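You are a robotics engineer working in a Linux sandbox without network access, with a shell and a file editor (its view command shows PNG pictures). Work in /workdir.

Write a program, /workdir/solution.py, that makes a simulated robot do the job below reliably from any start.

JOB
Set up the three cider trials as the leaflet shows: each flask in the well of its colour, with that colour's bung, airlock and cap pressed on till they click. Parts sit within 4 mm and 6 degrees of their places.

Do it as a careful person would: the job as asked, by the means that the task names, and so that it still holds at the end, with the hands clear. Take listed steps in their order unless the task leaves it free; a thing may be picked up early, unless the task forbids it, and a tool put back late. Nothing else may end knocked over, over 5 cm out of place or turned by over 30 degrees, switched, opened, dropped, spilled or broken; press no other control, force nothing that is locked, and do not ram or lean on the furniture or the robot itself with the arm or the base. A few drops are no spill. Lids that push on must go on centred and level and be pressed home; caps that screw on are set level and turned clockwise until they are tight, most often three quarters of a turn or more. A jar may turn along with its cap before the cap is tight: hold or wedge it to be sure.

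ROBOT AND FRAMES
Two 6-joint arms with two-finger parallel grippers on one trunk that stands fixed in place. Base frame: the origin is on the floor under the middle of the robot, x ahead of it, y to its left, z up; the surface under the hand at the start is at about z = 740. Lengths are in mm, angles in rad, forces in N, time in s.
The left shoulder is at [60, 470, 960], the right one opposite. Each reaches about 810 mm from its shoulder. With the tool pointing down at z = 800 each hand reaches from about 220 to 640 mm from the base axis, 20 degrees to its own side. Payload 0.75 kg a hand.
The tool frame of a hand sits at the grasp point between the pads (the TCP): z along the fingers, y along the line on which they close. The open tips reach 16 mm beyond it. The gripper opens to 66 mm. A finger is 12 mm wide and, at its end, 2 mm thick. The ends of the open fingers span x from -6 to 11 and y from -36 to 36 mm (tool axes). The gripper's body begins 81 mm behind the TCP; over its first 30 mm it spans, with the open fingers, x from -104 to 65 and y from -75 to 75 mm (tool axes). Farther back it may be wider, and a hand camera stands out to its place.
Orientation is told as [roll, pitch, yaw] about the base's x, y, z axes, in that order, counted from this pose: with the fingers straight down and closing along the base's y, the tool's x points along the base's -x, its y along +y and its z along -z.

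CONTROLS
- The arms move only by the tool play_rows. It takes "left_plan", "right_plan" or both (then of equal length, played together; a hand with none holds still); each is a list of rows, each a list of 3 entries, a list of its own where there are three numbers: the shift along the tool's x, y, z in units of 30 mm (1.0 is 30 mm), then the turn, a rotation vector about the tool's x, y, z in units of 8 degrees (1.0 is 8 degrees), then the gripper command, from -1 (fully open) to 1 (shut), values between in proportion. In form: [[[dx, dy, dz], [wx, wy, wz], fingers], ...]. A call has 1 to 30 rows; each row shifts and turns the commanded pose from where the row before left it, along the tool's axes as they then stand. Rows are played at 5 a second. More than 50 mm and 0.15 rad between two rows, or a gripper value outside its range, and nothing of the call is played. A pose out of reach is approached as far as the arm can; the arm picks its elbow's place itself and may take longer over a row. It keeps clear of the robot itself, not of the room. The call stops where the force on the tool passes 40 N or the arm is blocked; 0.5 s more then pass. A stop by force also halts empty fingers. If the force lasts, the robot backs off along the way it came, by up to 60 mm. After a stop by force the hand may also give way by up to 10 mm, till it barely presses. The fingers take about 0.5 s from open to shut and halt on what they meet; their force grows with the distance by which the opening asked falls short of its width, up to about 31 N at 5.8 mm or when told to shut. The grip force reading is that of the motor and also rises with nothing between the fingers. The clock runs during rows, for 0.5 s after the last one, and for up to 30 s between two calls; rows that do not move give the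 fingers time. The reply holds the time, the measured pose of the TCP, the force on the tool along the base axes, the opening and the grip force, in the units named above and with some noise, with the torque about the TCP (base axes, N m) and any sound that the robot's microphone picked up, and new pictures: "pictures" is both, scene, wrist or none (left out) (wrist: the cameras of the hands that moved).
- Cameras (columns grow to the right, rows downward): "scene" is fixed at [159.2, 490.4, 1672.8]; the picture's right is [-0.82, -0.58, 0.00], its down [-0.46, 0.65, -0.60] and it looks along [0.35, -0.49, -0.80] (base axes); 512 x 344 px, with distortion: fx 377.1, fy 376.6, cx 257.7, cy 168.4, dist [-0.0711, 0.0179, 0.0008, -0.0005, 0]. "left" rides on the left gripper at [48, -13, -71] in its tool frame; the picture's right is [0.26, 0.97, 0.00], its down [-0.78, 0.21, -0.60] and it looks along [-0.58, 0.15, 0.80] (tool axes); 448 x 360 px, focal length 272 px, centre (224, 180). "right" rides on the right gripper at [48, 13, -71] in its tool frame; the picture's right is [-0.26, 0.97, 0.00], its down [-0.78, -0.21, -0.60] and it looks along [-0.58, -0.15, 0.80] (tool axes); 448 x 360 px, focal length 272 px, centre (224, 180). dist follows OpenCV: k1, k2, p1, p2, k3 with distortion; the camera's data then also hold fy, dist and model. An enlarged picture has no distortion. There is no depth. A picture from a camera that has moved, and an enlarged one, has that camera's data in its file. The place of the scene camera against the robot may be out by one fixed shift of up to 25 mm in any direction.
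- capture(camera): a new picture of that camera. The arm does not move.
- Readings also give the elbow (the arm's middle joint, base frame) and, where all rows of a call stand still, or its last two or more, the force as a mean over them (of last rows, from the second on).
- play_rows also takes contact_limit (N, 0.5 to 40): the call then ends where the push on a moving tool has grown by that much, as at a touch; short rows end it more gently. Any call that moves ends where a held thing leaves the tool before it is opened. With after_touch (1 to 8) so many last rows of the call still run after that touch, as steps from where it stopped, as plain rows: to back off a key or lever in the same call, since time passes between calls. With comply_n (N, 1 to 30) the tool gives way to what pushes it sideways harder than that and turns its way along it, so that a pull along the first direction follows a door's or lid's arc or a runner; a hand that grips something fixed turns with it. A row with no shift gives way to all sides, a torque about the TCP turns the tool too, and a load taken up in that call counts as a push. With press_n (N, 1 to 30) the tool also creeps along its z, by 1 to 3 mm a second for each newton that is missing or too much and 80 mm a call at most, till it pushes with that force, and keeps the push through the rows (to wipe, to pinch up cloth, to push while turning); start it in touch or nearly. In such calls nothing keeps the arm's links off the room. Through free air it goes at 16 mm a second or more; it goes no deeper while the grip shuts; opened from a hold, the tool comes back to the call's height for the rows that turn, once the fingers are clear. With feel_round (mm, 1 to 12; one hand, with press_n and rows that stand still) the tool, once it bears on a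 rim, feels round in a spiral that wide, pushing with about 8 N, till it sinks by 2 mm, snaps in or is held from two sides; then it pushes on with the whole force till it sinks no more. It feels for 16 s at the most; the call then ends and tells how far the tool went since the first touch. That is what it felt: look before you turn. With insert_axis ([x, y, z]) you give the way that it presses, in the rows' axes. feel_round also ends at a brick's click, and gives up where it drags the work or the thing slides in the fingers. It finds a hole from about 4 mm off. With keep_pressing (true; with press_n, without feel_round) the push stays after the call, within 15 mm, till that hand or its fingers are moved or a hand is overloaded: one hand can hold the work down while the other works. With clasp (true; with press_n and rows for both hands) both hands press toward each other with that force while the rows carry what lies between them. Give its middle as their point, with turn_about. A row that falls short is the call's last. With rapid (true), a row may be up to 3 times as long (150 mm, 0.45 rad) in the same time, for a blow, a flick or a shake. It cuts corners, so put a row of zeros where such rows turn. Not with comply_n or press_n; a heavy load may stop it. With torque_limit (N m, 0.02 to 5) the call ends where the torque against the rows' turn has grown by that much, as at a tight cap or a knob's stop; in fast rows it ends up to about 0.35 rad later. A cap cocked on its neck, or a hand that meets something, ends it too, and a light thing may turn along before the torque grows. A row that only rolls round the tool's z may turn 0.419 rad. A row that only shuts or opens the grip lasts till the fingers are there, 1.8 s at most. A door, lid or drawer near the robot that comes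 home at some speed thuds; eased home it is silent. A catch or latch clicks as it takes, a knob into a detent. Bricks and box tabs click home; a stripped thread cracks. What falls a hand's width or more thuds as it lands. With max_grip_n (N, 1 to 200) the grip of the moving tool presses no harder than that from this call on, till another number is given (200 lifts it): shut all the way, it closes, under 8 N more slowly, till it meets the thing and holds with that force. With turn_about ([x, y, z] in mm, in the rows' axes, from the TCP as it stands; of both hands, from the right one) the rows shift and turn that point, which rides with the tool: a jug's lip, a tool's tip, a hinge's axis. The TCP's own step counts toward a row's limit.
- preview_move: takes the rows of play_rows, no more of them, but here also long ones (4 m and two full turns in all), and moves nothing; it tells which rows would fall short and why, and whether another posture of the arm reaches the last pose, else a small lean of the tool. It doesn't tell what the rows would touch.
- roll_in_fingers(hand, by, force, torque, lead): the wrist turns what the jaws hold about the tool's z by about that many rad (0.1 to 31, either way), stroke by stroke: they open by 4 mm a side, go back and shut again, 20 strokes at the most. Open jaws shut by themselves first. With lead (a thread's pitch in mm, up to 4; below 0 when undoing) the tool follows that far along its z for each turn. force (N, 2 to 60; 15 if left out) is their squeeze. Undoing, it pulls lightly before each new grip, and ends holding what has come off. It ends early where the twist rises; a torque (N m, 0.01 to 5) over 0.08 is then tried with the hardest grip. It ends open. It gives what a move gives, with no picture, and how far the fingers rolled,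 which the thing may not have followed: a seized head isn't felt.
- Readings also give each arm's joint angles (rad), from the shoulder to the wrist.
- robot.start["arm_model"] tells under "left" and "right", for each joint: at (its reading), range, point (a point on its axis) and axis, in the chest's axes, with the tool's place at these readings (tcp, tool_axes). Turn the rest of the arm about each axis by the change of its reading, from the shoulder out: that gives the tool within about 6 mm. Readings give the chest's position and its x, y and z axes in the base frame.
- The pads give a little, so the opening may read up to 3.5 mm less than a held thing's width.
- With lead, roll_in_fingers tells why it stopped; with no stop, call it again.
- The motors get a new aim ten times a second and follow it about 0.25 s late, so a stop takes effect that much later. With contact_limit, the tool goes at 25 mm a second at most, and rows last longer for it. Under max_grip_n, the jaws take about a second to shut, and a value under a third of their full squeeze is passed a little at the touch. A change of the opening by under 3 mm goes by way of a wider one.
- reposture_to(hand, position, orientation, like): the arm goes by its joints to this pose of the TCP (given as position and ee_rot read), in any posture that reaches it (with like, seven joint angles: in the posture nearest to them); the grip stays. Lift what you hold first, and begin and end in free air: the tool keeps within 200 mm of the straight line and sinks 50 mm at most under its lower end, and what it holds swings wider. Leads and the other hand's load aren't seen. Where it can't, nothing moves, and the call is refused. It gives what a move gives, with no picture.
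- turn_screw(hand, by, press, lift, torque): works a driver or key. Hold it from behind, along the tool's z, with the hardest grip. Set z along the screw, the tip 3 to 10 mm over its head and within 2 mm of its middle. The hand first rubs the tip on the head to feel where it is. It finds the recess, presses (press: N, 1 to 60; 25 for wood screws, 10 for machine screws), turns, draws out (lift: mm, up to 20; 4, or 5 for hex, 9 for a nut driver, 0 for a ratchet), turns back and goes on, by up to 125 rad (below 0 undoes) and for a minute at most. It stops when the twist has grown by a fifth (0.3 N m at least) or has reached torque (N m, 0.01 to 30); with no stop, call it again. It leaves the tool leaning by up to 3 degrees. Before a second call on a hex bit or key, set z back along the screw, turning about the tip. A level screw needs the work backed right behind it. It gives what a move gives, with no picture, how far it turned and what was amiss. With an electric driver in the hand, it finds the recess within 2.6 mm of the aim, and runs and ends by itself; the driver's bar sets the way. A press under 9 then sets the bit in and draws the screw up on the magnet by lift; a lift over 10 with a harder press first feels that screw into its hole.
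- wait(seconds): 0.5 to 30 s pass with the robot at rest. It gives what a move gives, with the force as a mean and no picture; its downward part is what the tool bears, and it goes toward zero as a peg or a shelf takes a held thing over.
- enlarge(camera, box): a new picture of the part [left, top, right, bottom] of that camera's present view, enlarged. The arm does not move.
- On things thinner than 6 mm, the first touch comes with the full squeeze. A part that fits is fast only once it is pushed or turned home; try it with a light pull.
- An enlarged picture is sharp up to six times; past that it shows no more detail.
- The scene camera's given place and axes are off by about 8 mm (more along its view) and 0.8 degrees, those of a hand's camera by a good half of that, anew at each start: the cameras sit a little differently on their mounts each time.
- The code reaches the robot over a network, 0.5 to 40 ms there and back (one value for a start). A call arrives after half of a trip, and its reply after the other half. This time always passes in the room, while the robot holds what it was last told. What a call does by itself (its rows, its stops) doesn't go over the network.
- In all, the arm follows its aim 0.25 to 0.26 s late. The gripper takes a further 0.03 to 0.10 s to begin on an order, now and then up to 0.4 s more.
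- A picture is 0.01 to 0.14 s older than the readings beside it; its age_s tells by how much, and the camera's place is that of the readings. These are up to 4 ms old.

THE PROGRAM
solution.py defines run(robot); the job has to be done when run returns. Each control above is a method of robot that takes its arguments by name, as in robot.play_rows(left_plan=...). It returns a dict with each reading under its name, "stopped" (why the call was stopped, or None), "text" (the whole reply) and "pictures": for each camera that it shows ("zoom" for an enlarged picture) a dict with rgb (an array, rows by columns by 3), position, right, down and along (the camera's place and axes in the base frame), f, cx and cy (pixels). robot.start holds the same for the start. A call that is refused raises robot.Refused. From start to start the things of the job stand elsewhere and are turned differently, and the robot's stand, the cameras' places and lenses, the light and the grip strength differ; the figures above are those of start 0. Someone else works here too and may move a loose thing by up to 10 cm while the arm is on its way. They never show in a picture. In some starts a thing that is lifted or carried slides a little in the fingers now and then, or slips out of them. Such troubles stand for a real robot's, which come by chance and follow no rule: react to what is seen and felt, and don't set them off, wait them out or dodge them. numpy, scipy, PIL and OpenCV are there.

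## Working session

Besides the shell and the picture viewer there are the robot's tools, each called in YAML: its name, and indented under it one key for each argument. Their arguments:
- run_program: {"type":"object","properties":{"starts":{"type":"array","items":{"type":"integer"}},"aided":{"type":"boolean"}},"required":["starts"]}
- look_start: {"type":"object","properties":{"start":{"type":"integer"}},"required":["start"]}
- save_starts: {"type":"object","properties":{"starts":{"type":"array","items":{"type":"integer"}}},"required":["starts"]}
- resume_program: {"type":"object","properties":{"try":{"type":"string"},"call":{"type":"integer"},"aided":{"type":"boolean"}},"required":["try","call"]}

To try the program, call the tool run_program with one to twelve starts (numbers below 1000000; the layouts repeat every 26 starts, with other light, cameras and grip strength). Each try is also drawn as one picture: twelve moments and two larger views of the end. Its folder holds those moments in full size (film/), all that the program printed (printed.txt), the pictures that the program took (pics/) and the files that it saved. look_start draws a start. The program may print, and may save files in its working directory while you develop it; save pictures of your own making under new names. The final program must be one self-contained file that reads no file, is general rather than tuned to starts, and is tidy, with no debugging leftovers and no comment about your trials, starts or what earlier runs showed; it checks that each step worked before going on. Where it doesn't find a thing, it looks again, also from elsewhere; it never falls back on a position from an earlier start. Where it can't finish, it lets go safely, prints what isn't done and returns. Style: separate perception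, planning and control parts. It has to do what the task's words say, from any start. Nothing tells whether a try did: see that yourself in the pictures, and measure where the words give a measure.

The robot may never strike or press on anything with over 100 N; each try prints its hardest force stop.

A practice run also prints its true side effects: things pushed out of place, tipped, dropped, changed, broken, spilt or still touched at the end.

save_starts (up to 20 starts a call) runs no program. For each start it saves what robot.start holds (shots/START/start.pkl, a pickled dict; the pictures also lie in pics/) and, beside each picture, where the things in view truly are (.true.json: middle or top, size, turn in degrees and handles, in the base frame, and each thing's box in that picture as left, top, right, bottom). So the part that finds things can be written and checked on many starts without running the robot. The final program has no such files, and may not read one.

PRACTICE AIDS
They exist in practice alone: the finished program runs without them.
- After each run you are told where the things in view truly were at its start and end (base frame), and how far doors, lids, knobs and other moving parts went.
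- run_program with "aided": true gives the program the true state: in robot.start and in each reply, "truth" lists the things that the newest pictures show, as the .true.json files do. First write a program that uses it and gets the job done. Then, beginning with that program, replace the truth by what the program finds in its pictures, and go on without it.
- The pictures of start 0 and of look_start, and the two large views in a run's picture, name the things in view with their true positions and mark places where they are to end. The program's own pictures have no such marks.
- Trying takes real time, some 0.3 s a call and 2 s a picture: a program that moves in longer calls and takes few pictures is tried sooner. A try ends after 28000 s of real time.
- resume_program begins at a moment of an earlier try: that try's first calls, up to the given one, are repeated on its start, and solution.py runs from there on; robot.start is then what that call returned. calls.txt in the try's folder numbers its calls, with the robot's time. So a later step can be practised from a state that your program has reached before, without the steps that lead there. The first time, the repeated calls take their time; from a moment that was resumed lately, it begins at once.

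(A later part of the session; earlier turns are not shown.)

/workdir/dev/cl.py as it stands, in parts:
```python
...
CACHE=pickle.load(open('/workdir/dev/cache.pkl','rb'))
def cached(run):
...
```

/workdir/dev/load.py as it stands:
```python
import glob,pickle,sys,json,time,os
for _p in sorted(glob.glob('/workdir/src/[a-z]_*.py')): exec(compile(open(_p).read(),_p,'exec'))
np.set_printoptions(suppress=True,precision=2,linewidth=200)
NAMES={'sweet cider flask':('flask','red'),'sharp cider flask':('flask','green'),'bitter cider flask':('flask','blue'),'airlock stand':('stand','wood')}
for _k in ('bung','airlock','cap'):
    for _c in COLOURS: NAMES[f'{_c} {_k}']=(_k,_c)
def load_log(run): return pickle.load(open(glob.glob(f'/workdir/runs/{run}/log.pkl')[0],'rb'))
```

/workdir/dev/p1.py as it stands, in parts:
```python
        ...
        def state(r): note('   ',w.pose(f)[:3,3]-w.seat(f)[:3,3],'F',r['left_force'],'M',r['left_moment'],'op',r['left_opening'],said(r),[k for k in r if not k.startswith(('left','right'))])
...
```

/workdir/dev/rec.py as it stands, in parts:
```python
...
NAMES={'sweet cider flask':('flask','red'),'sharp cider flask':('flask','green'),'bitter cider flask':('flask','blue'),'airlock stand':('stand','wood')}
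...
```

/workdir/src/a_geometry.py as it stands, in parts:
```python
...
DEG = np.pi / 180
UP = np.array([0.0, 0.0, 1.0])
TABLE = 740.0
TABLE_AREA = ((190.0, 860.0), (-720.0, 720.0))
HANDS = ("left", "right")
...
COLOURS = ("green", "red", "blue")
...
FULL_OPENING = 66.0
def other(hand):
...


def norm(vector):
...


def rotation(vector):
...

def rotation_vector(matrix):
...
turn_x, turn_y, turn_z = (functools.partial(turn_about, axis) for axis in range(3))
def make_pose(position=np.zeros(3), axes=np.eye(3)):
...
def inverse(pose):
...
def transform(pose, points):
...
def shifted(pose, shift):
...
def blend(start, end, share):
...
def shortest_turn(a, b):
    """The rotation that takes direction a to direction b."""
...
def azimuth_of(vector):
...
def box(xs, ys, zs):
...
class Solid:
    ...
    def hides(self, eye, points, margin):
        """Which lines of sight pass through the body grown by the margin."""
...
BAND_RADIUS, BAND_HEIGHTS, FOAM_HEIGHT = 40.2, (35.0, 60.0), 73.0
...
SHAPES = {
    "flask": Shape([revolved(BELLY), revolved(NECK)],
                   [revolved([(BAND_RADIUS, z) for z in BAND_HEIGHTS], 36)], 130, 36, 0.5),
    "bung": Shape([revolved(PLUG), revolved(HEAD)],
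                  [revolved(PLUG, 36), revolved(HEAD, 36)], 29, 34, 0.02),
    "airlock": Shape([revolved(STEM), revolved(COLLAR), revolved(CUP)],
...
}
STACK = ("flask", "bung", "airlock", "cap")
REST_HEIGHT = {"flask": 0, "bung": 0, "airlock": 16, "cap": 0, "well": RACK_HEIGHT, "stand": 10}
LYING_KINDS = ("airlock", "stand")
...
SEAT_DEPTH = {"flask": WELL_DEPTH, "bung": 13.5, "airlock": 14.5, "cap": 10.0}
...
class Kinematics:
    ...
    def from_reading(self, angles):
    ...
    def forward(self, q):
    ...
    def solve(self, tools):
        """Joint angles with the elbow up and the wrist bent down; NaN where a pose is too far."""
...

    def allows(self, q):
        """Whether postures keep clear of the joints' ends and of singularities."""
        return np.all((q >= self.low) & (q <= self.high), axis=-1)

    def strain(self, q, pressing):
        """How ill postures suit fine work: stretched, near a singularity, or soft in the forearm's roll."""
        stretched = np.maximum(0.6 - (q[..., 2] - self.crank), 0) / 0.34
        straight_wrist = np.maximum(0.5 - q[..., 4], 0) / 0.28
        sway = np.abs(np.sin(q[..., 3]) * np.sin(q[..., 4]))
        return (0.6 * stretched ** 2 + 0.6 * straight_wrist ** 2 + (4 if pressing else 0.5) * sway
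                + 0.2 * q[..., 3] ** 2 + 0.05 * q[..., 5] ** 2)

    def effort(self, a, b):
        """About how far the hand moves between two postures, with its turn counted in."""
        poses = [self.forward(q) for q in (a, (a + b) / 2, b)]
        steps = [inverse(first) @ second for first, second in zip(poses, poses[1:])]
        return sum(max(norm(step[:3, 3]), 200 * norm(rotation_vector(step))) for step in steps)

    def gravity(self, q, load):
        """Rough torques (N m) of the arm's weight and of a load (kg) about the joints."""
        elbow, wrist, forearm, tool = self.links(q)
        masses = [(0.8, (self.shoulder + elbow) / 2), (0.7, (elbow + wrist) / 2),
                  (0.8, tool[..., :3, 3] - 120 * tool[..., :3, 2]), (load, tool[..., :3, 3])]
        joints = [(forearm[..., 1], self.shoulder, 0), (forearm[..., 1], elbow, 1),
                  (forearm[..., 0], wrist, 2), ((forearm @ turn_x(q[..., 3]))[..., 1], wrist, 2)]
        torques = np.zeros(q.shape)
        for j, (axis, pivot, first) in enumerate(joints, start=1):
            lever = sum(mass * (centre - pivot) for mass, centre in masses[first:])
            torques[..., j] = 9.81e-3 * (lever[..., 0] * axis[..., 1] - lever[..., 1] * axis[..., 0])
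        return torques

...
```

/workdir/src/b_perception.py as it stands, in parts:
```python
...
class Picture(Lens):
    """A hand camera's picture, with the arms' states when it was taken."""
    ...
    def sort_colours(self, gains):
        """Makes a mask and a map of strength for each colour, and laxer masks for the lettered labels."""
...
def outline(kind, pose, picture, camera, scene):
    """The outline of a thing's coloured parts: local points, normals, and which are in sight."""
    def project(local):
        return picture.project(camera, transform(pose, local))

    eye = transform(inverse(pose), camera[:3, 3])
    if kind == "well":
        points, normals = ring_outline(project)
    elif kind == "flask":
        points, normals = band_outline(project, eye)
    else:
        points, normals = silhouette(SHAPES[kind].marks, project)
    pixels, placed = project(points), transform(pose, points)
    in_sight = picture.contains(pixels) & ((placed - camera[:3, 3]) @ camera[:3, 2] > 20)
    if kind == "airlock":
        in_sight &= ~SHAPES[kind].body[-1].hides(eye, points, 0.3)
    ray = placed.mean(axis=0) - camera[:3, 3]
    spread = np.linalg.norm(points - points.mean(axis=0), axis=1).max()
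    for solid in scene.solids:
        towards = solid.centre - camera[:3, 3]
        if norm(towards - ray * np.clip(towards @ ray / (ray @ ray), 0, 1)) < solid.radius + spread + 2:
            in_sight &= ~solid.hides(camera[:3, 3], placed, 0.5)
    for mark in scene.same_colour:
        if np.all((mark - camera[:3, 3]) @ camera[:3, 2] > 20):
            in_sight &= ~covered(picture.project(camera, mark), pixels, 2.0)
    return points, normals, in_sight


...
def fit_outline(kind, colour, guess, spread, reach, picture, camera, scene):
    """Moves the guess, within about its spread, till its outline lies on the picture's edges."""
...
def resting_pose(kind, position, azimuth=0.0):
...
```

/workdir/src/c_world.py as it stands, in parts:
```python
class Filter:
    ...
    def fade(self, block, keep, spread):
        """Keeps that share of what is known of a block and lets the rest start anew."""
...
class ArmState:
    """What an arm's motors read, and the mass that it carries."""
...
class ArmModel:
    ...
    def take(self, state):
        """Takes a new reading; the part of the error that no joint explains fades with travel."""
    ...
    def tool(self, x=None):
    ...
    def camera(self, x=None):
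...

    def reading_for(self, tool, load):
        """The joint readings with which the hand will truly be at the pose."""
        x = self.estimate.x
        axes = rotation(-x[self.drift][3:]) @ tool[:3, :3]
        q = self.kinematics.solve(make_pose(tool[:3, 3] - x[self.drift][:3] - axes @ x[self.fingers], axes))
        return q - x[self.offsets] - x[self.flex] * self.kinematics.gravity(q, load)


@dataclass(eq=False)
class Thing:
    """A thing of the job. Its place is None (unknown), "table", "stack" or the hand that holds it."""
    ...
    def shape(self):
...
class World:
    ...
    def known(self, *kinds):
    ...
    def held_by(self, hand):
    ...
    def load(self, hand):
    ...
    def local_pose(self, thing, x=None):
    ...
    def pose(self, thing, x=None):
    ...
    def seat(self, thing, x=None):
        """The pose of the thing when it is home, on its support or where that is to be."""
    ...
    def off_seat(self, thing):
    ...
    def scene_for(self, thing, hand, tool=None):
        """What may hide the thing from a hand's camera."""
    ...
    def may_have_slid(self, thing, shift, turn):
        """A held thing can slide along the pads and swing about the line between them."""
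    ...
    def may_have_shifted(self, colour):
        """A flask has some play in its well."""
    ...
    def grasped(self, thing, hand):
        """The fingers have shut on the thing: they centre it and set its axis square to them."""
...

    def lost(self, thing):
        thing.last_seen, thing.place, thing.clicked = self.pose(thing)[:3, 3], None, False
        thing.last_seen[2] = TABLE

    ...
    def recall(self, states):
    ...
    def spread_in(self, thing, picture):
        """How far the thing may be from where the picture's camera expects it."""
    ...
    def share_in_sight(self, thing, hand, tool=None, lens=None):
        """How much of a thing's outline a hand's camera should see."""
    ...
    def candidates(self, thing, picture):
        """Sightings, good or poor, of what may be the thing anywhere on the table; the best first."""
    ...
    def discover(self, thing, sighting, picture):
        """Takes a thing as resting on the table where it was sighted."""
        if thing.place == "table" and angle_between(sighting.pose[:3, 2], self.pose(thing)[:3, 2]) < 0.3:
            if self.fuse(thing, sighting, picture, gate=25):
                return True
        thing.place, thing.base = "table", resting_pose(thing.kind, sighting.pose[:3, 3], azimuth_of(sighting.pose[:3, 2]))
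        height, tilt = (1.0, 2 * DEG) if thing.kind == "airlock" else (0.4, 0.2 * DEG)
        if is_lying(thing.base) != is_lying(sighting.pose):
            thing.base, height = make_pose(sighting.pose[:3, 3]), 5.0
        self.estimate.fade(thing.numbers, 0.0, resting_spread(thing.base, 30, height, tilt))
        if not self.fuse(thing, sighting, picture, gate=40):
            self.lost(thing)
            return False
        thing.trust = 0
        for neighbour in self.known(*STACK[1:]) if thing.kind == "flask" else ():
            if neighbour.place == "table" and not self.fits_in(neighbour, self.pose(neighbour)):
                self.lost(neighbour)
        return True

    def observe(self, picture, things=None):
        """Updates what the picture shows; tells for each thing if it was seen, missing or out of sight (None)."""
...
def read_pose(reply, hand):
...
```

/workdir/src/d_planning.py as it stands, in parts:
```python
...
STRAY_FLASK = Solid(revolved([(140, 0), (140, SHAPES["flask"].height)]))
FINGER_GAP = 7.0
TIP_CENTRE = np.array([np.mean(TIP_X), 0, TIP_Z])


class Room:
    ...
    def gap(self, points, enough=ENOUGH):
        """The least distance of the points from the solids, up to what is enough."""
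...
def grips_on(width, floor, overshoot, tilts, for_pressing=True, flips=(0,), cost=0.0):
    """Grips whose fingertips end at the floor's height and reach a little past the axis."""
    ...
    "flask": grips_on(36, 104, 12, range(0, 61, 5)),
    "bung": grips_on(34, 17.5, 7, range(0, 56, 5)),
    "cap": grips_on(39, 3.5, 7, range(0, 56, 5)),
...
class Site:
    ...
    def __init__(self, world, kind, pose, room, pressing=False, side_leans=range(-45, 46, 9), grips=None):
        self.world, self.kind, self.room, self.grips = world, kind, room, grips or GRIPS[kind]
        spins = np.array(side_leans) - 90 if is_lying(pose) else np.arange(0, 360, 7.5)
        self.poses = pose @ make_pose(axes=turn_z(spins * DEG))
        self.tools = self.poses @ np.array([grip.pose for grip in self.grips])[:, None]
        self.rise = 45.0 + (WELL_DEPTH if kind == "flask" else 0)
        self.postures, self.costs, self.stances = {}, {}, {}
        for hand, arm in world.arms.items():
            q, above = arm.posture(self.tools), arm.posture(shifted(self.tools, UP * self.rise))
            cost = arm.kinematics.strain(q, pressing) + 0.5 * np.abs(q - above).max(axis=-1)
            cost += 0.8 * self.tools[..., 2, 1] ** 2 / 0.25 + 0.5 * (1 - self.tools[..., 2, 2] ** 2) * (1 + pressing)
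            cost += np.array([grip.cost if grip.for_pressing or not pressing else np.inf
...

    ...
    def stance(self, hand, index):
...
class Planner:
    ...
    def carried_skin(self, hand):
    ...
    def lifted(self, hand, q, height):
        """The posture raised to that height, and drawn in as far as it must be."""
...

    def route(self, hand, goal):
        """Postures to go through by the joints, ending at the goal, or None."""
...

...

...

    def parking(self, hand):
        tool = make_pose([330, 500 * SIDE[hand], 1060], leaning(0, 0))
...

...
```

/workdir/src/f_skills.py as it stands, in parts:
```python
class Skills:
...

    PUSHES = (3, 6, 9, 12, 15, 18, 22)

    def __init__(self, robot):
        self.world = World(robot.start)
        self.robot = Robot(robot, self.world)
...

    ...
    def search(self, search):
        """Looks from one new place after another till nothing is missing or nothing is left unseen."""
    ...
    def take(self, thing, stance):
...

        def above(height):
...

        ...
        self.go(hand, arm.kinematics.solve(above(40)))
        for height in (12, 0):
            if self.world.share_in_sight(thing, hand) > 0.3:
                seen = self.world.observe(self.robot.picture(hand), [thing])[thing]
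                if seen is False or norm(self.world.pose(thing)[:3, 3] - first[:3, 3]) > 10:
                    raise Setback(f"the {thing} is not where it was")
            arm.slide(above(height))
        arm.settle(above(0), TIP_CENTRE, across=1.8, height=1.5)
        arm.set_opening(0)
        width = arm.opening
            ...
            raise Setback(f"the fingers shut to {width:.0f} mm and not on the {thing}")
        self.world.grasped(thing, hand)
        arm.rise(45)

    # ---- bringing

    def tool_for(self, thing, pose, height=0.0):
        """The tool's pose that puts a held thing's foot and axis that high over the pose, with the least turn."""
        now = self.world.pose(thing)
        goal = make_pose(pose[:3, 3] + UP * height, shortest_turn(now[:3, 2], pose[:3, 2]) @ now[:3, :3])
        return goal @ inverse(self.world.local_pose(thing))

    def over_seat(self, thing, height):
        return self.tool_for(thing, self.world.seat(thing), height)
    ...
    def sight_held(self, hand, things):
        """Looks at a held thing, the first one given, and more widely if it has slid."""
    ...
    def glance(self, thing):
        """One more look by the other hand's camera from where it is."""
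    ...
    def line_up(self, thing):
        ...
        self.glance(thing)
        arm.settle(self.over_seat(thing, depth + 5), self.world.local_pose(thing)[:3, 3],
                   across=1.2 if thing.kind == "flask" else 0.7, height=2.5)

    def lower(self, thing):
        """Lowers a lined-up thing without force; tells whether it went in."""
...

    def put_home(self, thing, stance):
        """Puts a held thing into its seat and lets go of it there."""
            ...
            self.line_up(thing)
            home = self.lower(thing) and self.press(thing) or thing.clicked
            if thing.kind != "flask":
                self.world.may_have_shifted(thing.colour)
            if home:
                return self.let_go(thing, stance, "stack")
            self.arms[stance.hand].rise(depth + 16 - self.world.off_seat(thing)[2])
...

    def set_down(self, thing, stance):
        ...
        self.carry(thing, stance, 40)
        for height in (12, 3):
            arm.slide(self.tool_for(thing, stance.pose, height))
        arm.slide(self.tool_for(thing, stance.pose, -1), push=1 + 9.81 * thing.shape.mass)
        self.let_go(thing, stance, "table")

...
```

```bash
cd /workdir && cat > src/e_control.py <<'EOF'
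# ======================================================================================
# Control
# ======================================================================================

class Setback(Exception):
    """A step did not work out; it may be tried again."""


class Arm:
    """Moves one arm. Its aim, the commanded posture, runs ahead of the joints by their sag and friction."""

    OWN_SAG = np.array([0, 3.6, 1.5, 28, 5.9, 0]) * 1e-3
    LOAD_SAG = np.array([0, 4.7, 6.0, 60, 19, 0]) * 1e-3
    FRICTION = np.array([4.5, 1.3, 3.3, 1.3, 1.5, 4.0]) * 1e-3
    FRICTION_PER_TORQUE = np.array([0, 1.6, 0.7, 0, 0, 0]) * 1e-3
    WHOLE_STEPS = box(range(-11, 12), range(-11, 12), range(-28, 29))

    def __init__(self, robot, hand):
        self.robot, self.world, self.hand = robot, robot.world, hand
        self.model = self.world.arms[hand]
        self.kinematics = self.model.kinematics
        self.aim, self.borne, self.fingers = None, 0.0, -1.0

    @property
    def q(self):
        return self.model.state.q

    @property
    def opening(self):
        return self.model.state.opening

    def read(self, reply):
        q = self.kinematics.solve(read_pose(reply, self.hand))
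        rough = self.kinematics.from_reading(reply[f"{self.hand}_joint angles"])
        if not np.abs(q - rough).max() < 0.03:
            q = rough
        if self.aim is None:
            self.aim = self.aim_at_rest(q, self.borne)
        self.model.take(ArmState(q, reply[f"{self.hand}_opening"], self.kinematics.gravity(q, self.borne)))

    # ---- the joints' softness

    def aim_at_rest(self, q, load):
        """The aim that would hold the posture if there were no friction."""
        own = self.kinematics.gravity(q, 0.0)
        return q - self.OWN_SAG * own - self.LOAD_SAG * (self.kinematics.gravity(q, load) - own)

    def friction(self, q):
        """How far the aim must run ahead of each joint before that moves."""
        return self.FRICTION + self.FRICTION_PER_TORQUE * np.abs(self.kinematics.gravity(q, self.borne))

    def lag(self):
        return self.aim - self.aim_at_rest(self.q, self.borne)

    def drop_model_error(self):
        """In free air the lag lies within the friction; what goes beyond is an error of the model."""
        lag, friction = self.lag(), self.friction(self.q)
        self.aim = self.aim - lag + lag.clip(-friction, friction)

    # ---- rows

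    def row(self, step=np.eye(4)):
        return [(step[:3, 3] / 30).tolist(), (rotation_vector(step) / (8 * DEG)).tolist(), self.fingers]

    def rows_through(self, aims):
        poses, rows = self.kinematics.forward(aims), []
        for before, after in zip(poses, poses[1:]):
            step = inverse(before) @ after
            parts = int(max(norm(step[:3, 3]) / 48, norm(rotation_vector(step)) / 0.145)) + 1
            stations = [blend(before, after, share) for share in np.linspace(0, 1, parts + 1)]
            rows += [self.row(inverse(a) @ b) for a, b in zip(stations, stations[1:])]
        return rows + [self.row()]

    def play(self, aims):
        """Takes the aim through these, and notices if the arm is stopped or a held thing is gone."""
        aims = np.array([self.aim, *aims])
        if np.isnan(aims).any():
            raise Setback(f"the {self.hand} hand cannot reach that far")
        rows = self.rows_through(aims)
        for part in np.array_split(np.arange(len(rows)), -(-len(rows) // 30)):
            reply = self.robot.call("play_rows", **{f"{self.hand}_plan": [rows[i] for i in part]}, pictures="none")
            held = self.world.held_by(self.hand)
            if held and self.opening < 5:
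                self.world.lost(held)
                self.borne, self.aim = 0.0, self.aim_at_rest(self.q, 0.0)
                raise Setback(f"the {held} slipped out of the fingers")
            if reply["stopped"]:
                self.aim = self.aim_at_rest(self.q, self.borne)
                raise Setback(f"the {self.hand} hand was stopped: {reply['stopped']}")
        self.aim = aims[-1]

    def set_opening(self, opening):
        self.fingers = float(np.clip(1 - 2 * opening / FULL_OPENING, -1, 1))
        self.play([])

    # ---- moves by the joints

    def follow(self, path, push=None):
        """Goes through joint readings: in free air, or in touch and bearing down with the push."""
        lag, aims = self.lag(), []
        self.borne = self.world.load(self.hand) - (push or 0) / GRAVITY
        for before, q in zip([self.q, *path], path):
            lag = np.clip(lag + 6 * (q - before), -self.friction(q), self.friction(q))
            aims.append(self.aim_at_rest(q, self.borne) + lag)
        self.play(aims)
        if push is None:
            self.drop_model_error()

    def paced(self, start, poses, pace):
        """Joint readings from the start through true poses, at most pace mm apart, eased in and out."""
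        corners = np.vstack([start, self.model.reading_for(np.array(poses), self.world.load(self.hand))])
        if np.isnan(corners).any():
            raise Setback(f"the {self.hand} hand cannot reach that far")
        effort = np.cumsum([0, *(self.kinematics.efforts(corners, lever=300) + 1e-6)])
        count = int(effort[-1] / pace) + 1
        speed = np.convolve(np.ones(count), np.ones(3 if count > 2 else 1))
        stations = np.cumsum(speed) / speed.sum() * effort[-1]
        return [*np.column_stack([np.interp(stations, effort, joint) for joint in corners.T])]

    def travel(self, legs):
        """Goes along the legs of a path; each is a row of true postures."""
        path, pace = [self.q], 30 if self.world.held_by(self.hand) else 45
        for leg in legs:
            path += self.paced(path[-1], self.kinematics.forward(leg[1:]), pace)
        self.follow(path[1:])

    def slide(self, goal, push=None):
        """Goes straight to a true pose."""
        start = self.model.tool()
        count = int(norm(goal[:3, 3] - start[:3, 3]) / 25) + 1
        self.follow(self.paced(self.q, [blend(start, goal, (i + 1) / count) for i in range(count)], pace=12), push)

    def rise(self, height):
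        self.slide(shifted(self.model.tool(), UP * height))

    def relax(self):
        """Stops pushing and stops bearing, and stays where it is."""
        self.borne = 0.0
        self.play([self.aim_at_rest(self.q, 0.0)])

    # ---- fine moves

    def nudge(self, point, shift, tolerance):
        """Shifts a point of the tool a little.

        The robot rounds its commands, turns too coarsely for this. So the command is only shifted, by those
        whole millimetres with which the joints, given their friction, should bring the point nearest.
        """
        kinematics, friction = self.kinematics, self.friction(self.q)
        places = kinematics.forward(self.q + 1e-4 * np.eye(7, 6))[:, :3] @ [*point, 1]
        slopes = (places[:6] - places[6]) / 1e-4 / tolerance
        aims, lag, moved, count = [self.aim], self.lag(), np.zeros(6), int(norm(shift) / 5) + 1
        for share in np.arange(1, count + 1) / count:
            options = kinematics.solve(shifted(kinematics.forward(aims[-1]), self.WHOLE_STEPS))
            pulls = lag + options - aims[-1]
            lags = pulls.clip(-friction, friction)
            misses = (moved + pulls - lags) @ slopes - share * shift / tolerance
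            doubts = (0.15 * (lags - lag.clip(-friction, friction))) ** 2 @ (slopes ** 2).sum(axis=1)
            best = np.nan_to_num((misses ** 2).sum(axis=1) + doubts, nan=np.inf).argmin()
            aims.append(options[best])
            lag, moved = lags[best], moved + pulls[best] - lags[best]
        self.play(aims[1:])

    def settle(self, point, target, tolerance):
        """Nudges a point of the tool through free air till it is within the tolerance of the target."""
        def miss():
            return target - transform(self.model.tool(), point)

        for attempt in range(5):
            if norm(miss() / tolerance) < 1 or attempt and miss()[2] < -6:
                break
            self.nudge(point, miss(), tolerance)
            self.drop_model_error()
        if norm(miss() / tolerance) > 2.5:
            raise Setback(f"the {self.hand} hand does not get where it is sent")


class Robot:
    """The two arms and their cameras; every reply goes into the world model."""

    def __init__(self, robot, world):
        self.robot, self.world = robot, world
        self.arms = {hand: Arm(self, hand) for hand in HANDS}
        self.read(robot.start)

    def read(self, reply):
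        for hand, arm in self.arms.items():
            if f"{hand}_position" in reply:
                arm.read(reply)
        if re.search("snap|click", str(reply.get("heard"))):
            self.world.heard_click()

    def call(self, control, **arguments):
        try:
            reply = getattr(self.robot, control)(**arguments)
        except self.robot.Refused as refusal:
            raise Setback(f"{control} was refused: {refusal}") from refusal
        self.read(reply)
        return reply

    def picture(self, hand, window=None):
        """A new picture of a hand's camera, or an enlarged one of a window of its view."""
        if window is None:
            data = self.call("capture", camera=hand)["pictures"][hand]
        else:
            data = self.call("enlarge", camera=hand, box=window)["pictures"]["zoom"]
        return Picture(hand, data, {name: arm.state for name, arm in self.world.arms.items()})
EOF
python - <<'EOF'
p='/workdir/src/a_geometry.py'; s=open(p).read()
old=s[s.index('    def allows(self, q):'):s.index('    def strain(')]
new='''    def allows(self, q, slack=0.0):
        """Whether postures keep clear of the joints' ends and of singularities."""
        return np.all((q >= self.low - slack) & (q <= self.high + slack), axis=-1)

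'''
s=s.replace(old,new)
old=s[s.index('    def effort(self, a, b):'):s.index('    def gravity(')]
new='''    def efforts(self, postures, lever=200):
        """How far the hand moves from each posture to the next; a turn counts as at the end of the lever."""
        tools = self.forward(postures)
        cosines = ((tools[1:, :3, :3] * tools[:-1, :3, :3]).sum(axis=(1, 2)) - 1) / 2
        shifts = np.linalg.norm(np.diff(tools[:, :3, 3], axis=0), axis=1)
        return np.maximum(shifts, lever * np.arccos(cosines.clip(-1, 1)))

    def effort(self, a, b):
        return self.efforts(np.linspace(a, b, 4)).sum()

'''
s=s.replace(old,new)
s=s.replace('UP = np.array([0.0, 0.0, 1.0])\n','UP = np.array([0.0, 0.0, 1.0])\nGRAVITY = 9.81\n').replace('9.81e-3 * (lever','GRAVITY / 1000 * (lever')
open(p,'w').write(s)

p='/workdir/src/c_world.py'; s=open(p).read()
old=s[s.index('    def reading_for(self, tool, load):'):s.index('@dataclass(eq=False)\nclass Thing')]
new='''    def reading_for(self, tools, load):
        """The joint readings with which the hand will truly be at the poses."""
        x = self.estimate.x
        axes = rotation(-x[self.drift][3:]) @ tools[..., :3, :3]
        q = self.kinematics.solve(make_pose(tools[..., :3, 3] - x[self.drift][:3] - axes @ x[self.fingers], axes))
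        return q - x[self.offsets] - x[self.flex] * self.kinematics.gravity(q, load)


'''
s=s.replace(old,new)
s=s.replace('''    def lost(self, thing):
''','''    def heard_click(self):
        for part in filter(None, map(self.held_by, HANDS)):
            if part.kind in PARTS and norm(self.off_seat(part)) < SEAT_DEPTH[part.kind] + 5:
                part.clicked = True

    def lost(self, thing):
''')
s=s.replace('self.known(*STACK[1:])','self.known(*PARTS)')
open(p,'w').write(s)
p='/workdir/src/a_geometry.py'; s=open(p).read()
s=s.replace('STACK = ("flask", "bung", "airlock", "cap")\n','PARTS = ("bung", "airlock", "cap")\nSTACK = ("flask",) + PARTS\n')
open(p,'w').write(s)
EOF
grep -n "\.take(" dev/*.py | head -20
```

```text
dev/p3.py:21:                sk.take(f,tr.take); sk.carry(f,tr.bring,40); sk.arms[f.place].slide(sk.tool_for(f,tr.bring.pose)); sk.let_go(f,tr.bring,'table')
dev/p3.py:23:            sk.take(f,tr.take); sk.carry(f,tr.bring,45); sk.line_up(f); checkpoint(sk,robot,kind); h=f.place
dev/rec.py:67:    robot.start=now; sk.robot.take(now)
dev/s3.py:9:        sk.take(f,tr.take); sk.carry(f,tr.bring,WELL_DEPTH+25); sk.line_up(f,WELL_DEPTH+6); arm=sk.arms[f.place]
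dev/s3.py:13:        sk.take(f,tr.take); sk.carry(f,tr.bring,45); sk.line_up(f,21)
dev/surv.py:7:        bot.take(r)
```

```bash
cd /workdir && cat > dev/jumps.py <<'EOF'
# lists things whose true place changed while no hand was near
exec(open('/workdir/dev/load.py').read())
for run in sys.argv[1:]:
    log=load_log(run); last={}; 
    for i,(n,k,r) in enumerate(log):
        for t in r.get('truth') or []:
            c=np.array(t['centre'])
            if t['name'] in last:
                j,c0=last[t['name']]
                if norm(c-c0)>8:
                    near=min(norm(np.array(x[2][h+'_position'])-c0) for x in log[j:i+1] for h in HANDS if h+'_position' in x[2])
                    if near>70 or (abs(c[2]-c0[2])<1 and near>25): print(run,t['name'],j,i,c0,c,'nearest hand',round(near))
            last[t['name']]=(i,c)
EOF
python dev/jumps.py 013_start1 013_start4 013_start7 013_start14 007_start0 007_start3 007_start5; for r in 1 4 7 14; do tail -1 runs/013_start$r/notes.txt | cut -c1-1500; done
```

```text
013_start1 sweet cider flask 102 103 [ 616. -404.  847.] [ 570. -420.  847.] nearest hand 57
013_start1 bitter cider flask 222 223 [ 495. -107.  871.] [ 477. -270.  871.] nearest hand 179
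013_start4 airlock stand 511 512 [586. 280. 750.] [584. 246. 750.] nearest hand 147
013_start4 blue airlock 512 513 [601. 343. 778.] [631. 349. 756.] nearest hand 85
013_start4 green cap 677 678 [492.   0. 983.] [ 319.  495. 1051.] nearest hand 112
013_start7 bitter cider flask 168 169 [ 498. -209.  870.] [ 512. -369.  850.] nearest hand 163
013_start14 green bung 253 254 [507. 240. 754.] [529. 301. 754.] nearest hand 66
END 463s cpu 66s 233 calls; relay bb | 101:the right hand has no free path | relay rf | 120:the right hand has no free path | relay rf | 140:the right hand has no free path | relay rf | 159:the right hand has no free path | relay rf | 206:the blue flask is not where it was | relay bf | CRASH
END 1357s cpu 259s 680 calls; 227:the left hand was stopped: stopped in row 6 (left hand): the arm was blocked; the commanded pose is now the measured one | relay rf | 231:the left hand was stopped: stopped in row 3 (left hand): the arm was blocked; the commanded pose is now the measured one | relay rf | 379:noclick red bung | 403:noclick red bung | 428:the left hand was stopped: stopped in row 2 (left hand): the force on the tool passed its limit at 41 N (the readings are from after the stop); the commanded pose is now the measured one | relay rb | 512:the left hand was stopped: stopped in row 3 (left hand): the force on the tool passed its limit at 40 N (the readings are from after the stop); the commanded pose is now the measured one | relay ba | 637:blocked blue airlock | CRASH
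END 375s cpu 57s 172 calls; relay bb | relay gc | relay bf | CRASH
END 546s cpu 91s 279 calls; relay ga | 100:the right hand has no free path | relay rf | 101:the right hand has no free path | relay rf | 101:the right hand has no free path | relay rf | 101:the right hand has no free path | 102:the right hand has no free path | relay rf | 103:the right hand has no free path | relay rf | 103:the right hand has no free path | relay rf | 103:the right hand has no free path | 104:the right hand has no free path | relay rf | 105:the right hand has no free path | relay rf | 105:the right hand has no free path | relay rf | 105:the right hand has no free path | 106:the right hand has no free path | relay rf | 107:the right hand has no free path | relay rf | 107:the right hand has no free path | relay rf | 107:the right hand has no free path | 108:the right hand has no free path | relay rf | 109:the right hand has no free path | relay rf | 109:the right hand has no free path | relay rf | 109:the right hand has no free path | 110:the right hand has no free path | relay rf | 111:the right hand has no free path | relay rf | 111:the right hand has no free path | relay rf | 111:the right hand has no free path | 112:the right hand has no free path | relay rf | 113:the right hand has no free path | relay rf | 113:the right hand has no free path | relay rf | 113:the right hand has no free path | relay rf | 113:the right hand has no free path | relay rf | 113:the right hand has no free path | relay rf | 113:the right hand has no free path | 114:the right hand Traceback (most recent call last):
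  File "/workdir/dev/jumps.py", line 11, in <module>
    near=min(norm(np.array(x[2][h+'_position'])-c0) for x in log[j:i+1] for h in HANDS if h+'_position' in x[2])
ValueError: min() iterable argument is empty
```

```bash
cd /workdir && grep -n "^\[25[0-9]\]\|^\[24[5-9]\]\|^\[26[0-2]\]" runs/013_start14/notes.txt | cut -c1-220; for r in 1 7 14; do grep -A3 "Error" runs/013_start$r/notes.txt | cut -c1-200 | head -3; done; grep "^\[42[0-9]\]\|^\[51[0-2]\]\|^\[50[5-9]\]\|^\[41[5-9]\]" runs/013_start4/notes.txt | cut -c1-220
```

```text
444:[245] travel left n=1 to [511. 235. 815.] z [ 0.26 -0.34 -0.9 ] off [ 1.06 -0.37  1.01] [-0.12 -0.24 -0.08]
445:[246] close left green bung=True  green bung: est-true [ 3.94 -3.82 -0.38] tilt est 0.0 true 0 over seat [ 14.27 241.4  -85.19] true rel [ 13. 241. -19.] est rel [ 14.26 241.4  -19.19]
446:[247] slide left off [0.27 1.44 0.63] [ 0.16 -0.1   0.24] F [0.9 0.5 0.7] 
447:[248] slide left off [ 0.38  0.11 -0.73] [-0.12 -0.11 -0.16] F [-1.2  0.2  1.6] 
448:[249] slide left off [0.52 0.1  0.99] [-0.18 -0.18 -0.16] F [-4.4  2.4  7. ] {'push': 1.1962}
449:[250] open left 66 -> 65.5
450:[251] slide left off [-2.42 -0.08 -2.83] [ 0.22  0.57 -0.35] F [ 0.6  0.1 -2.2] 
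451:[252] open left 66 -> 65.5
453:[253] travel left n=1 to [ 329.  496. 1061.] z [ 0.  0. -1.] off [-1.18 -3.72  0.76] [ 0.14 -0.16 -0.46]
454:[253] SETBACK in set_down: the right hand has no free path
456:[253] SETBACK in set_down: the right hand has no free path
458:[253] SETBACK in set_down: the right hand has no free path
459:[254] travel left n=1 to [509. 246. 819.] z [ 0.13 -0.22 -0.97] off [ 3.65  5.65 -0.5 ] [ 0.15 -0.14  0.54]
460:[255] around left rw+ gb+ ws+
461:[256] close left green bung=False  
462:[257] travel left n=1 to [ 400.  380. 1000.] z [-0.2   0.17 -0.97] off [-0.08 -0.16 -0.39] [ 0.11 -0.16  0.17]
463:[258] around left rw+ gb+ rb+ bb+ ba+ rc+ ws+
464:[259] travel left n=1 to [539. 321. 822.] z [ 0.26  0.07 -0.96] off [0.58 1.36 2.  ] [ 0.03 -0.32  0.24]
465:[260] around left gb+ ws+
466:[261] close left green bung=True  green bung: est-true [ 4.93 -5.38  0.49] tilt est 0.0 true 0 over seat [  47.21  328.79 -126.32] true rel [ 45. 330. -61.] est rel [ 47.22 328.79 -60.32]
468:[262] open left 66 -> 65.5
TypeError: <lambda>() got an unexpected keyword argument 'margin'

END 463s cpu 66s 233 calls; relay bb | 101:the right hand has no free path | relay rf | 120:the right hand has no free path | relay rf | 140:the right hand has no free path | relay rf | 159:the right 
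TypeError: <lambda>() got an unexpected keyword argument 'margin'

During handling of the above exception, another exception occurred:
[415] close right red bung=True | red flask=True  red bung: est-true [ 1.95  1.01 -0.63] tilt est 0.9 true 0 over seat [-0.9  -4.09 25.  ] true rel [-2. -4. 92.] est rel [-1.15 -3.96 91.  ]
[416] slide left off [-1.28 -1.82 -0.79] [-0.04  0.   -0.12] F [-0.4  0.4  0. ] 
[417] slide left off [ 0.02  0.38 -0.2 ] [ 0.12  0.02 -0.09] F [-0.5 -0.1 -0.4] 
[418] slide left off [ 0.81 -0.05 -1.35] [ 0.19  0.11 -0.01] F [ 0.1 -1.1  0.2] {'pace': 6}
[419] slide left off [ 0.41 -0.09 -1.41] [-0.18 -0.1   0.17] F [ 2.9 -1.5  0.6] {'pace': 6}
[420] slide left off [ 0.51 -0.09  2.85] [-0.21 -0.23 -0.04] F [-1.6  2.4  5.4] {'pace': 6}
[421] slide left off [ 0.91 -0.09  2.95] [-0.17 -0.26  0.02] F [-1.7  1.9 10. ] {'pace': 6}
[422] slide left off [ 0.78 -0.05  1.45] [-0.13 -0.3   0.  ] F [ 0.7 -0.3 14. ] {'push': 3}
[423] slide left off [0.76 0.01 1.35] [-0.02 -0.39  0.09] F [ 1.5 -1.4 15.9] {'push': 6}
[424] slide left off [ 0.65 -0.02  1.34] [ 0.06 -0.32 -0.11] F [ 2.4 -1.2 19.4] {'push': 9}
[425] slide left off [0.23 0.16 1.23] [ 0.06 -0.18 -0.26] F [ 3.1 -1.5 23.2] {'push': 12}
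[426] slide left off [ 0.52 -0.07  1.02] [-0.05 -0.24 -0.31] F [ 5.1 -4.1 31. ] {'push': 15}
[427] slide left off [0.51 0.11 0.91] [-0.05 -0.25 -0.  ] F [ 7.6 -6.9 36. ] {'push': 18}
[428] heard None stopped stopped in row 2 (left hand): the force on the tool passed its limit at 41 N (the readings are from after the stop); the commanded pose is now the measured one
[428] SETBACK in press: the left hand was stopped: stopped in row 2 (left hand): the force on the tool passed its limit at 41 N (the readings are from after the stop); the commanded pose is now the measured one
[429] slide left off [ 8.93 -7.01 46.44] [-4.29 -5.44 -0.36] F [ 0.5 -0.9 -2.4] 
[505] travel left n=2 to [634. 430. 795.] z [ 0.19  0.68 -0.7 ] off [-0.11 -2.24  2.17] [ 0.08 -0.42 -0.43]
[506] around left ga+
[507] close left green airlock=True  green airlock: est-true [0.19 0.8  0.13] tilt est 89.3 true 90 over seat [ 147.4   462.52 -125.52] true rel [ 142.  425. -125.] est rel [ 140.67  425.12 -125.03]
[508] open left 46 -> 45.6
[509] travel left n=2 to [631. 411. 800.] z [ 0.23  0.6  -0.77] off [-1.29  0.93 -3.2 ] [-0.07  0.31 -0.08]
[510] slide left off [0.74 1.62 4.6 ] [ 0.46 -0.15 -0.25] F [-4.7  3.3  6.9] 
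[511] slide left off [ 8.    6.03 17.32] [ 0.62 -1.55 -0.17] F [-2.5  4.  18.2] 
[512] heard None stopped stopped in row 3 (left hand): the force on the tool passed its limit at 40 N (the readings are from after the stop); the commanded pose is now the measured one
[512] SETBACK in take: the left hand was stopped: stopped in row 3 (left hand): the force on the tool passed its limit at 40 N (the readings are from after the stop); the commanded pose is now the measured one
```

```bash
cd /workdir && python - <<'EOF'
p='/workdir/src/d_planning.py'; s=open(p).read()
def rep(old,new,count=1):
    global s
    assert old in s, old
    s=s.replace(old,new) if count is None else s.replace(old,new,count)
def between(a,b,new):
    global s
    i=s.index(a); j=s.index(b,i); s=s[:i]+new+s[j:]
rep('FINGER_GAP = 7.0\n','FINGER_GAP = 7.0\nEASY_TORQUE, MOST_TORQUE = 10.8, 11.8\n')
rep('grips_on(34, 17.5, 7','grips_on(34, 19, 7')
rep('''                              for grip in self.grips])[:, None]
''','''                              for grip in self.grips])[:, None]
            if kind == "flask":
                torque = arm.kinematics.gravity(q, SHAPES[kind].mass)[..., 1]
                cost += np.where(pressing & (torque > MOST_TORQUE), np.inf, (torque - EASY_TORQUE).clip(0) ** 2)
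''')
between('    def route(self, hand, goal):','    def parking(','''    def drawn_in(self, flask):
        """Where a hand must first slide a flask that stands too far out for the shoulder to lift it; or None."""
        arm, room = self.world.arms[flask.place], self.room()
        tool, skin = shifted(arm.tool(), 3 * UP), self.carried_skin(flask.place)
        inward = azimuth_of(arm.kinematics.shoulder - tool[:3, 3])
        for length, turn in itertools.product(range(0, 161, 10), np.array([0, 25, -25, 50, -50]) * DEG):
            way = shifted(tool, np.outer(np.linspace(0.3, 1, 4) * length, turn_z(inward + turn)[:, 0]))
            if arm.kinematics.gravity(arm.kinematics.solve(way[-1]), flask.shape.mass)[1] < MOST_TORQUE - 0.1:
                if length == 0 or all(room.gap(transform(pose, skin)) > 5 for pose in way):
                    return way[-1] if length else None
        return None

    def leg(self, hand, a, b):
        """Postures from one to the other by the joints, with a held flask kept upright; None if it cannot be."""
        kinematics, held = self.world.arms[hand].kinematics, self.world.held_by(hand)
        postures = np.linspace(a, b, int(kinematics.effort(a, b) / 20) + 2)
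        if not held or held.kind != "flask":
            return postures
        tools = kinematics.forward(postures)
        for tool in tools[1:]:
            tool[:3, :3] = shortest_turn(tool[:3, :3] @ self.world.local_pose(held)[:3, 2], UP) @ tool[:3, :3]
        postures = kinematics.solve(tools)
        torques = kinematics.gravity(postures, held.shape.mass)[:, 1]
        smooth = kinematics.allows(postures[1:], slack=0.1).all() and np.abs(np.diff(postures, axis=0)).max() < 0.4
        return postures if smooth and torques.max() < max(MOST_TORQUE, torques[0], torques[-1]) + 0.1 else None

    def route(self, hand, goal):
        """The legs of a free path to the goal, or None."""
        arm, room, load = self.world.arms[hand], self.room(arm=other(hand)), self.carried_skin(hand)
        kinematics = arm.kinematics
        start = kinematics.solve(arm.tool())
        if np.isnan([start, goal]).any():
            return None

        def clearance(q):
            return room.clearance(kinematics, q, arm.state.opening, load)

        ends = [(kinematics.forward(q)[:3, 3], clearance(q)) for q in (start, goal)]

        def is_free(q):
            position = kinematics.forward(q)[:3, 3]
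            return clearance(q) >= min(self.PATH_MARGIN, *(gap - 2 + 0.2 * norm(position - at) for at, gap in ends))

        @functools.lru_cache(None)
        def free_leg(a, b):
            leg = self.leg(hand, np.array(a), np.array(b))
            return leg if leg is not None and all(map(is_free, leg[1:-1])) and (b == tuple(goal) or is_free(leg[-1])) else None

        def ways_up(q):
            z = kinematics.forward(q)[2, 3]
            raised = [self.lifted(hand, q, height) for height in (870, 930, 990, 1050, 1110) if height > z + 25]
            return [[]] + [[p] for p in raised if p is not None]

        middles = ways_up((start + goal) / 2)
        paths = [[start] + a + b + c + [goal] for a, b, c in itertools.product(ways_up(start), middles, ways_up(goal))]
        paths.sort(key=lambda path: sum(kinematics.effort(a, b) + 40 for a, b in zip(path, path[1:])))
        for path in paths:
            pairs = [(tuple(a), tuple(b)) for a, b in zip(path, path[1:])]
            if all(free_leg(*pair) is not None for pair in pairs):
                return [free_leg(*pair) for pair in pairs]
        return None

''')
open(p,'w').write(s)

p='/workdir/src/f_skills.py'; s=open(p).read()
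rep('PUSHES = (3, 6, 9, 12, 15, 18, 22)','PUSHES = {"flask": (0, 0, 0, 7), "part": (0, 2, 4, 7, 10, 13, 16, 20, 24)}')
rep('''        for height in (12, 0):
            if self.world.share_in_sight(thing, hand) > 0.3:
                seen = self.world.observe(self.robot.picture(hand), [thing])[thing]
                if seen is False or norm(self.world.pose(thing)[:3, 3] - first[:3, 3]) > 10:
                    raise Setback(f"the {thing} is not where it was")
            arm.slide(above(height))
        arm.settle(above(0), TIP_CENTRE, across=1.8, height=1.5)
''','''        self.make_sure_of(thing, hand, first)
        arm.slide(above(14))
        self.make_sure_of(thing, hand, first)
        arm.settle(TIP_CENTRE, transform(above(0), TIP_CENTRE), np.array([2.0, 2.0, 1.5]))
''')
rep('''        self.world.grasped(thing, hand)
        arm.rise(45)
''','''        self.world.grasped(thing, hand)
        if thing.kind == "flask" and (nearer := self.planner.drawn_in(thing)) is not None:
            arm.slide(nearer)
        arm.rise(45)

    def make_sure_of(self, thing, hand, pose):
        """A last look at a thing that is about to be taken."""
        if self.world.share_in_sight(thing, hand) > 0.3:
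            seen = self.world.observe(self.robot.picture(hand), [thing])[thing]
            if seen is False or norm(self.world.pose(thing)[:3, 3] - pose[:3, 3]) > 10:
                raise Setback(f"the {thing} is not where it was")
''')
rep('''        if self.world.share_in_sight(thing, hand) > 0.3:
            self.sight_held(hand, [thing])
''','''        if thing.kind in PARTS and self.world.share_in_sight(thing, hand) > 0.3:
            self.sight_held(hand, [thing])
''')
between('        arm.settle(self.over_seat(thing, depth + 5)','    def put_home','''        arm.settle(self.foot(thing), self.world.seat(thing)[:3, 3] + (depth + 4.5) * UP, self.MOUTH_TOLERANCE)

    def foot(self, thing):
        return self.world.local_pose(thing)[:3, 3]

    def press(self, thing):
        """Lowers a lined-up thing into its seat and bears down, harder and harder; tells whether it is home."""
        arm, depth = self.arms[thing.place], SEAT_DEPTH[thing.kind]
        arm.nudge(self.foot(thing), (depth - 6) * UP - self.world.off_seat(thing), self.MOUTH_TOLERANCE)
        for push in self.PUSHES["flask" if thing.kind == "flask" else "part"]:
            height = self.world.off_seat(thing)[2]
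            if thing.clicked or height > depth - 3.5 and push > 2:
                break
            arm.slide(self.over_seat(thing, max(height - 8, -1)), push)
        arm.relax()
        if thing.kind == "flask":
            self.world.may_have_slid(thing, 2, DEG)
            self.glance(thing)
            return self.world.off_seat(thing)[2] < 4
        self.world.may_have_shifted(thing.colour)
        return thing.clicked

''')
rep('''            home = self.lower(thing) and self.press(thing) or thing.clicked
            if thing.kind != "flask":
                self.world.may_have_shifted(thing.colour)
            if home:
''','''            if self.press(thing):
''')
rep('''        for height in (12, 3):
            arm.slide(self.tool_for(thing, stance.pose, height))
        arm.slide(self.tool_for(thing, stance.pose, -1), push=1 + 9.81 * thing.shape.mass)
''','''        arm.slide(self.tool_for(thing, stance.pose, 10))
        arm.slide(self.tool_for(thing, stance.pose, -2), push=1.5 + GRAVITY * thing.shape.mass)
        arm.relax()
''')
rep('''    def __init__(self, robot):
        self.world = World''','''    MOUTH_TOLERANCE = np.array([1.0, 1.0, 2.5])

    def __init__(self, robot):
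        self.world = World''')
rep('24)}\n\n    MOUTH','24)}\n    MOUTH')
open(p,'w').write(s)

p='/workdir/src/b_perception.py'; s=open(p).read()
rep('''    if kind == "airlock":
        in_sight &= ~SHAPES[kind].body[-1].hides(eye, points, 0.3)
''','''    if kind == "airlock":
        in_sight &= ~SHAPES[kind].body[-1].hides(eye, points, 0.3)
    if kind == "flask":
        in_sight &= np.hypot(*eye[:2]) - BAND_RADIUS > STEEPEST_LABEL_VIEW * (eye[2] - BAND_HEIGHTS[0])
''')
open(p,'w').write(s)
EOF
cat dev/fl.py; sed -n 1,30p dev/fl2.py
```

```text
exec(open('/workdir/dev/cl.py').read())
rows=[]; false=[]
for run in CACHE:
    world,pics,truth=cached(run)
    for i,p in enumerate(pics):
        world.recall(p.states); p.sort_colours(world.arms[p.hand].gains)
        for n,t in truth.items():
            if 'flask' not in n: continue
            th=world.things[NAMES[n]]; C=world.candidates(th,p); c=[x for x in C if norm(x.pose[:2,3]-t['centre'][:2])<30]
            false+=[(round(x.match,2),round(x.in_sight,2),x.convincing,run,i,th.colour,x.pose[:2,3].round().tolist()) for x in C if norm(x.pose[:2,3]-t['centre'][:2])>=30 and x.in_sight>0.5]
            cam=world.arms[p.hand].camera(); P=resting_pose('flask',t['centre']); vis=outline('flask',P,p,cam,world.scene_for(th,p.hand))[2].mean()
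            d=P[:3,3]+47*UP-cam[:3,3]; el=np.arcsin(-d[2]/norm(d))/DEG
            if vis>0.7 and el<62 and norm(d)<650: rows.append((COLOURS.index(th.colour),c[0].match if c else 0,c[0].convincing if c else 0,norm(c[0].pose[:2,3]-t['centre'][:2]) if c else np.nan))
rows=np.array(rows,float)
for k,col in enumerate(COLOURS):
    r=rows[rows[:,0]==k]; print(col,len(r),'match pct',np.percentile(r[:,1],[10,25,50,75]),'convincing',r[:,2].mean().round(2),'err',np.nanpercentile(r[:,3],[50,90]))
for f in sorted(false)[::-1][:8]: print(f)
exec(open('/workdir/dev/surv.py').read().split("if __name__")[0])
ims=[]
for run in sys.argv[1:]:
    world,pics,truth=survey_from(run)
    wells=[t for t in world.things.values() if t.kind=='well']
    world.review(pics*2,wells)
    n0=len(ims)
    for i,p in enumerate(pics):
        world.recall(p.states); p.sort_colours(world.arms[p.hand].gains)
        for n,t in truth.items():
            if 'flask' not in n: continue
            th=world.things[NAMES[n]]
            cam=world.arms[p.hand].camera(); P=resting_pose('flask',t['centre']); vis=outline('flask',P,p,cam,world.scene_for(th,p.hand))[2].mean()
            d=P[:3,3]+47*UP-cam[:3,3]
            if vis>0.8 and norm(d)<560 and np.arcsin(-d[2]/norm(d))<62*DEG and len(ims)-n0<9:
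                u,v=p.project(cam,P[:3,3]+47*UP); k=140/(p.focal/(d@cam[:3,2])*130)
                M=np.array([[k,0,70-k*u],[0,k,70-k*v]])
                a=cv2.warpAffine(np.clip(p.rgb*world.arms[p.hand].gains,0,255).astype(np.uint8),M,(140,140),flags=cv2.INTER_CUBIC); m=cv2.warpAffine(cv2.morphologyEx(p.labels[th.colour],cv2.MORPH_CLOSE,np.ones((7,7)))*255,M,(140,140),flags=cv2.INTER_NEAREST)
                ims.append(np.vstack([a,np.dstack([m]*3)]))
sheet(ims,9,'/workdir/dev/m.png')
```

```bash
cd /workdir && sed -i 's/^BAND_RADIUS, BAND_HEIGHTS, FOAM_HEIGHT = .*/&\nSTEEPEST_LABEL_VIEW = 0.0/' src/a_geometry.py && sed -i 's/bot.take(r)/bot.read(r)/' dev/surv.py && cat > dev/fl3.py <<'EOF'
exec(open('/workdir/dev/cl.py').read())
rows=[]
for run in CACHE:
    world,pics,truth=cached(run)
    for n,t in truth.items():
        if 'flask' in n:
            th=world.things[NAMES[n]]; th.place,th.base='table',resting_pose('flask',t['centre']); world.estimate.fade(th.numbers,0,[3,3,0.4,.004,.004])
    for i,p in enumerate(pics):
        world.recall(p.states); p.sort_colours(world.arms[p.hand].gains); cam=world.arms[p.hand].camera()
        for th in world.known('flask'):
            vis=world.share_in_sight(th,p.hand,lens=p); e=cam[:3,3]-world.pose(th)[:3,3]
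            if vis>0.6 and norm(e)<700:
                spread = 1.5 * world.spread_in(th, p) + [1, 1, 1, 0.01, 0.01]
                s=fit_outline(th.kind, th.colour, world.pose(th), spread, np.clip(2 * spread[:3].max(), 4, 20), p, cam, world.scene_for(th, p.hand))
                rows.append((COLOURS.index(th.colour),(np.hypot(*e[:2])-40)/(e[2]-35),norm(e),s.match if s else 0))
rows=np.array(rows)
for lo,hi in zip([0,.1,.2,.3,.4,.5,.7,1],[.1,.2,.3,.4,.5,.7,1,9]):
    r=rows[(rows[:,1]>lo)&(rows[:,1]<=hi)]
    if len(r): print(lo,hi,len(r),[np.percentile(r[r[:,0]==k,3],[10,50]).round(2).tolist() if (r[:,0]==k).any() else None for k in range(3)])
w,pics,truth=cached('007_start3')
th=w.things['well','blue']; print(th.place,[w.pose(t)[:3,3] for t in w.known('well')])
for i,p in enumerate(pics):
    w.recall(p.states); p.sort_colours(w.arms[p.hand].gains)
    print(i,[(round(c.match,2),round(c.in_sight,2),round(c.swelling,2),c.pose[:3,3].round().tolist()) for c in w.candidates(th,p)])
EOF
python dev/fl3.py
```

```text
0 0.1 13 [[0.0, 0.0], [0.0, 0.0], [0.0, 0.0]]
0.1 0.2 15 [[0.0, 0.37], [0.18, 0.42], [0.21, 0.26]]
0.2 0.3 14 [[0.51, 0.56], [0.55, 0.56], [0.27, 0.33]]
0.3 0.4 15 [[0.63, 0.66], [0.52, 0.66], [0.46, 0.56]]
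0.4 0.5 13 [[0.71, 0.73], [0.68, 0.7], [0.59, 0.76]]
0.5 0.7 26 [[0.75, 0.79], [0.62, 0.74], [0.42, 0.56]]
0.7 1 37 [[0.81, 0.84], [0.78, 0.84], [0.7, 0.77]]
1 9 35 [[0.74, 0.87], [0.68, 0.85], [0.65, 0.78]]
None [array([499.58, 103.03, 772.47]), array([499.02, 212.53, 772.52])]
0 []
1 []
2 []
3 [(np.float64(1.0), np.float64(0.35), np.float64(-0.1), [500.0, -7.0, 773.0])]
4 []
5 [(np.float64(0.99), np.float64(1.0), np.float64(0.01), [500.0, -6.0, 773.0])]
6 [(np.float64(0.88), np.float64(0.51), np.float64(0.06), [500.0, -6.0, 772.0])]
7 []
8 []
9 []
10 [(np.float64(1.0), np.float64(0.45), np.float64(-0.11), [509.0, -0.0, 761.0])]
11 []
12 [(np.float64(0.99), np.float64(0.96), np.float64(-0.01), [499.0, -5.0, 765.0])]
13 [(np.float64(0.88), np.float64(1.0), np.float64(0.05), [518.0, -9.0, 768.0])]
```

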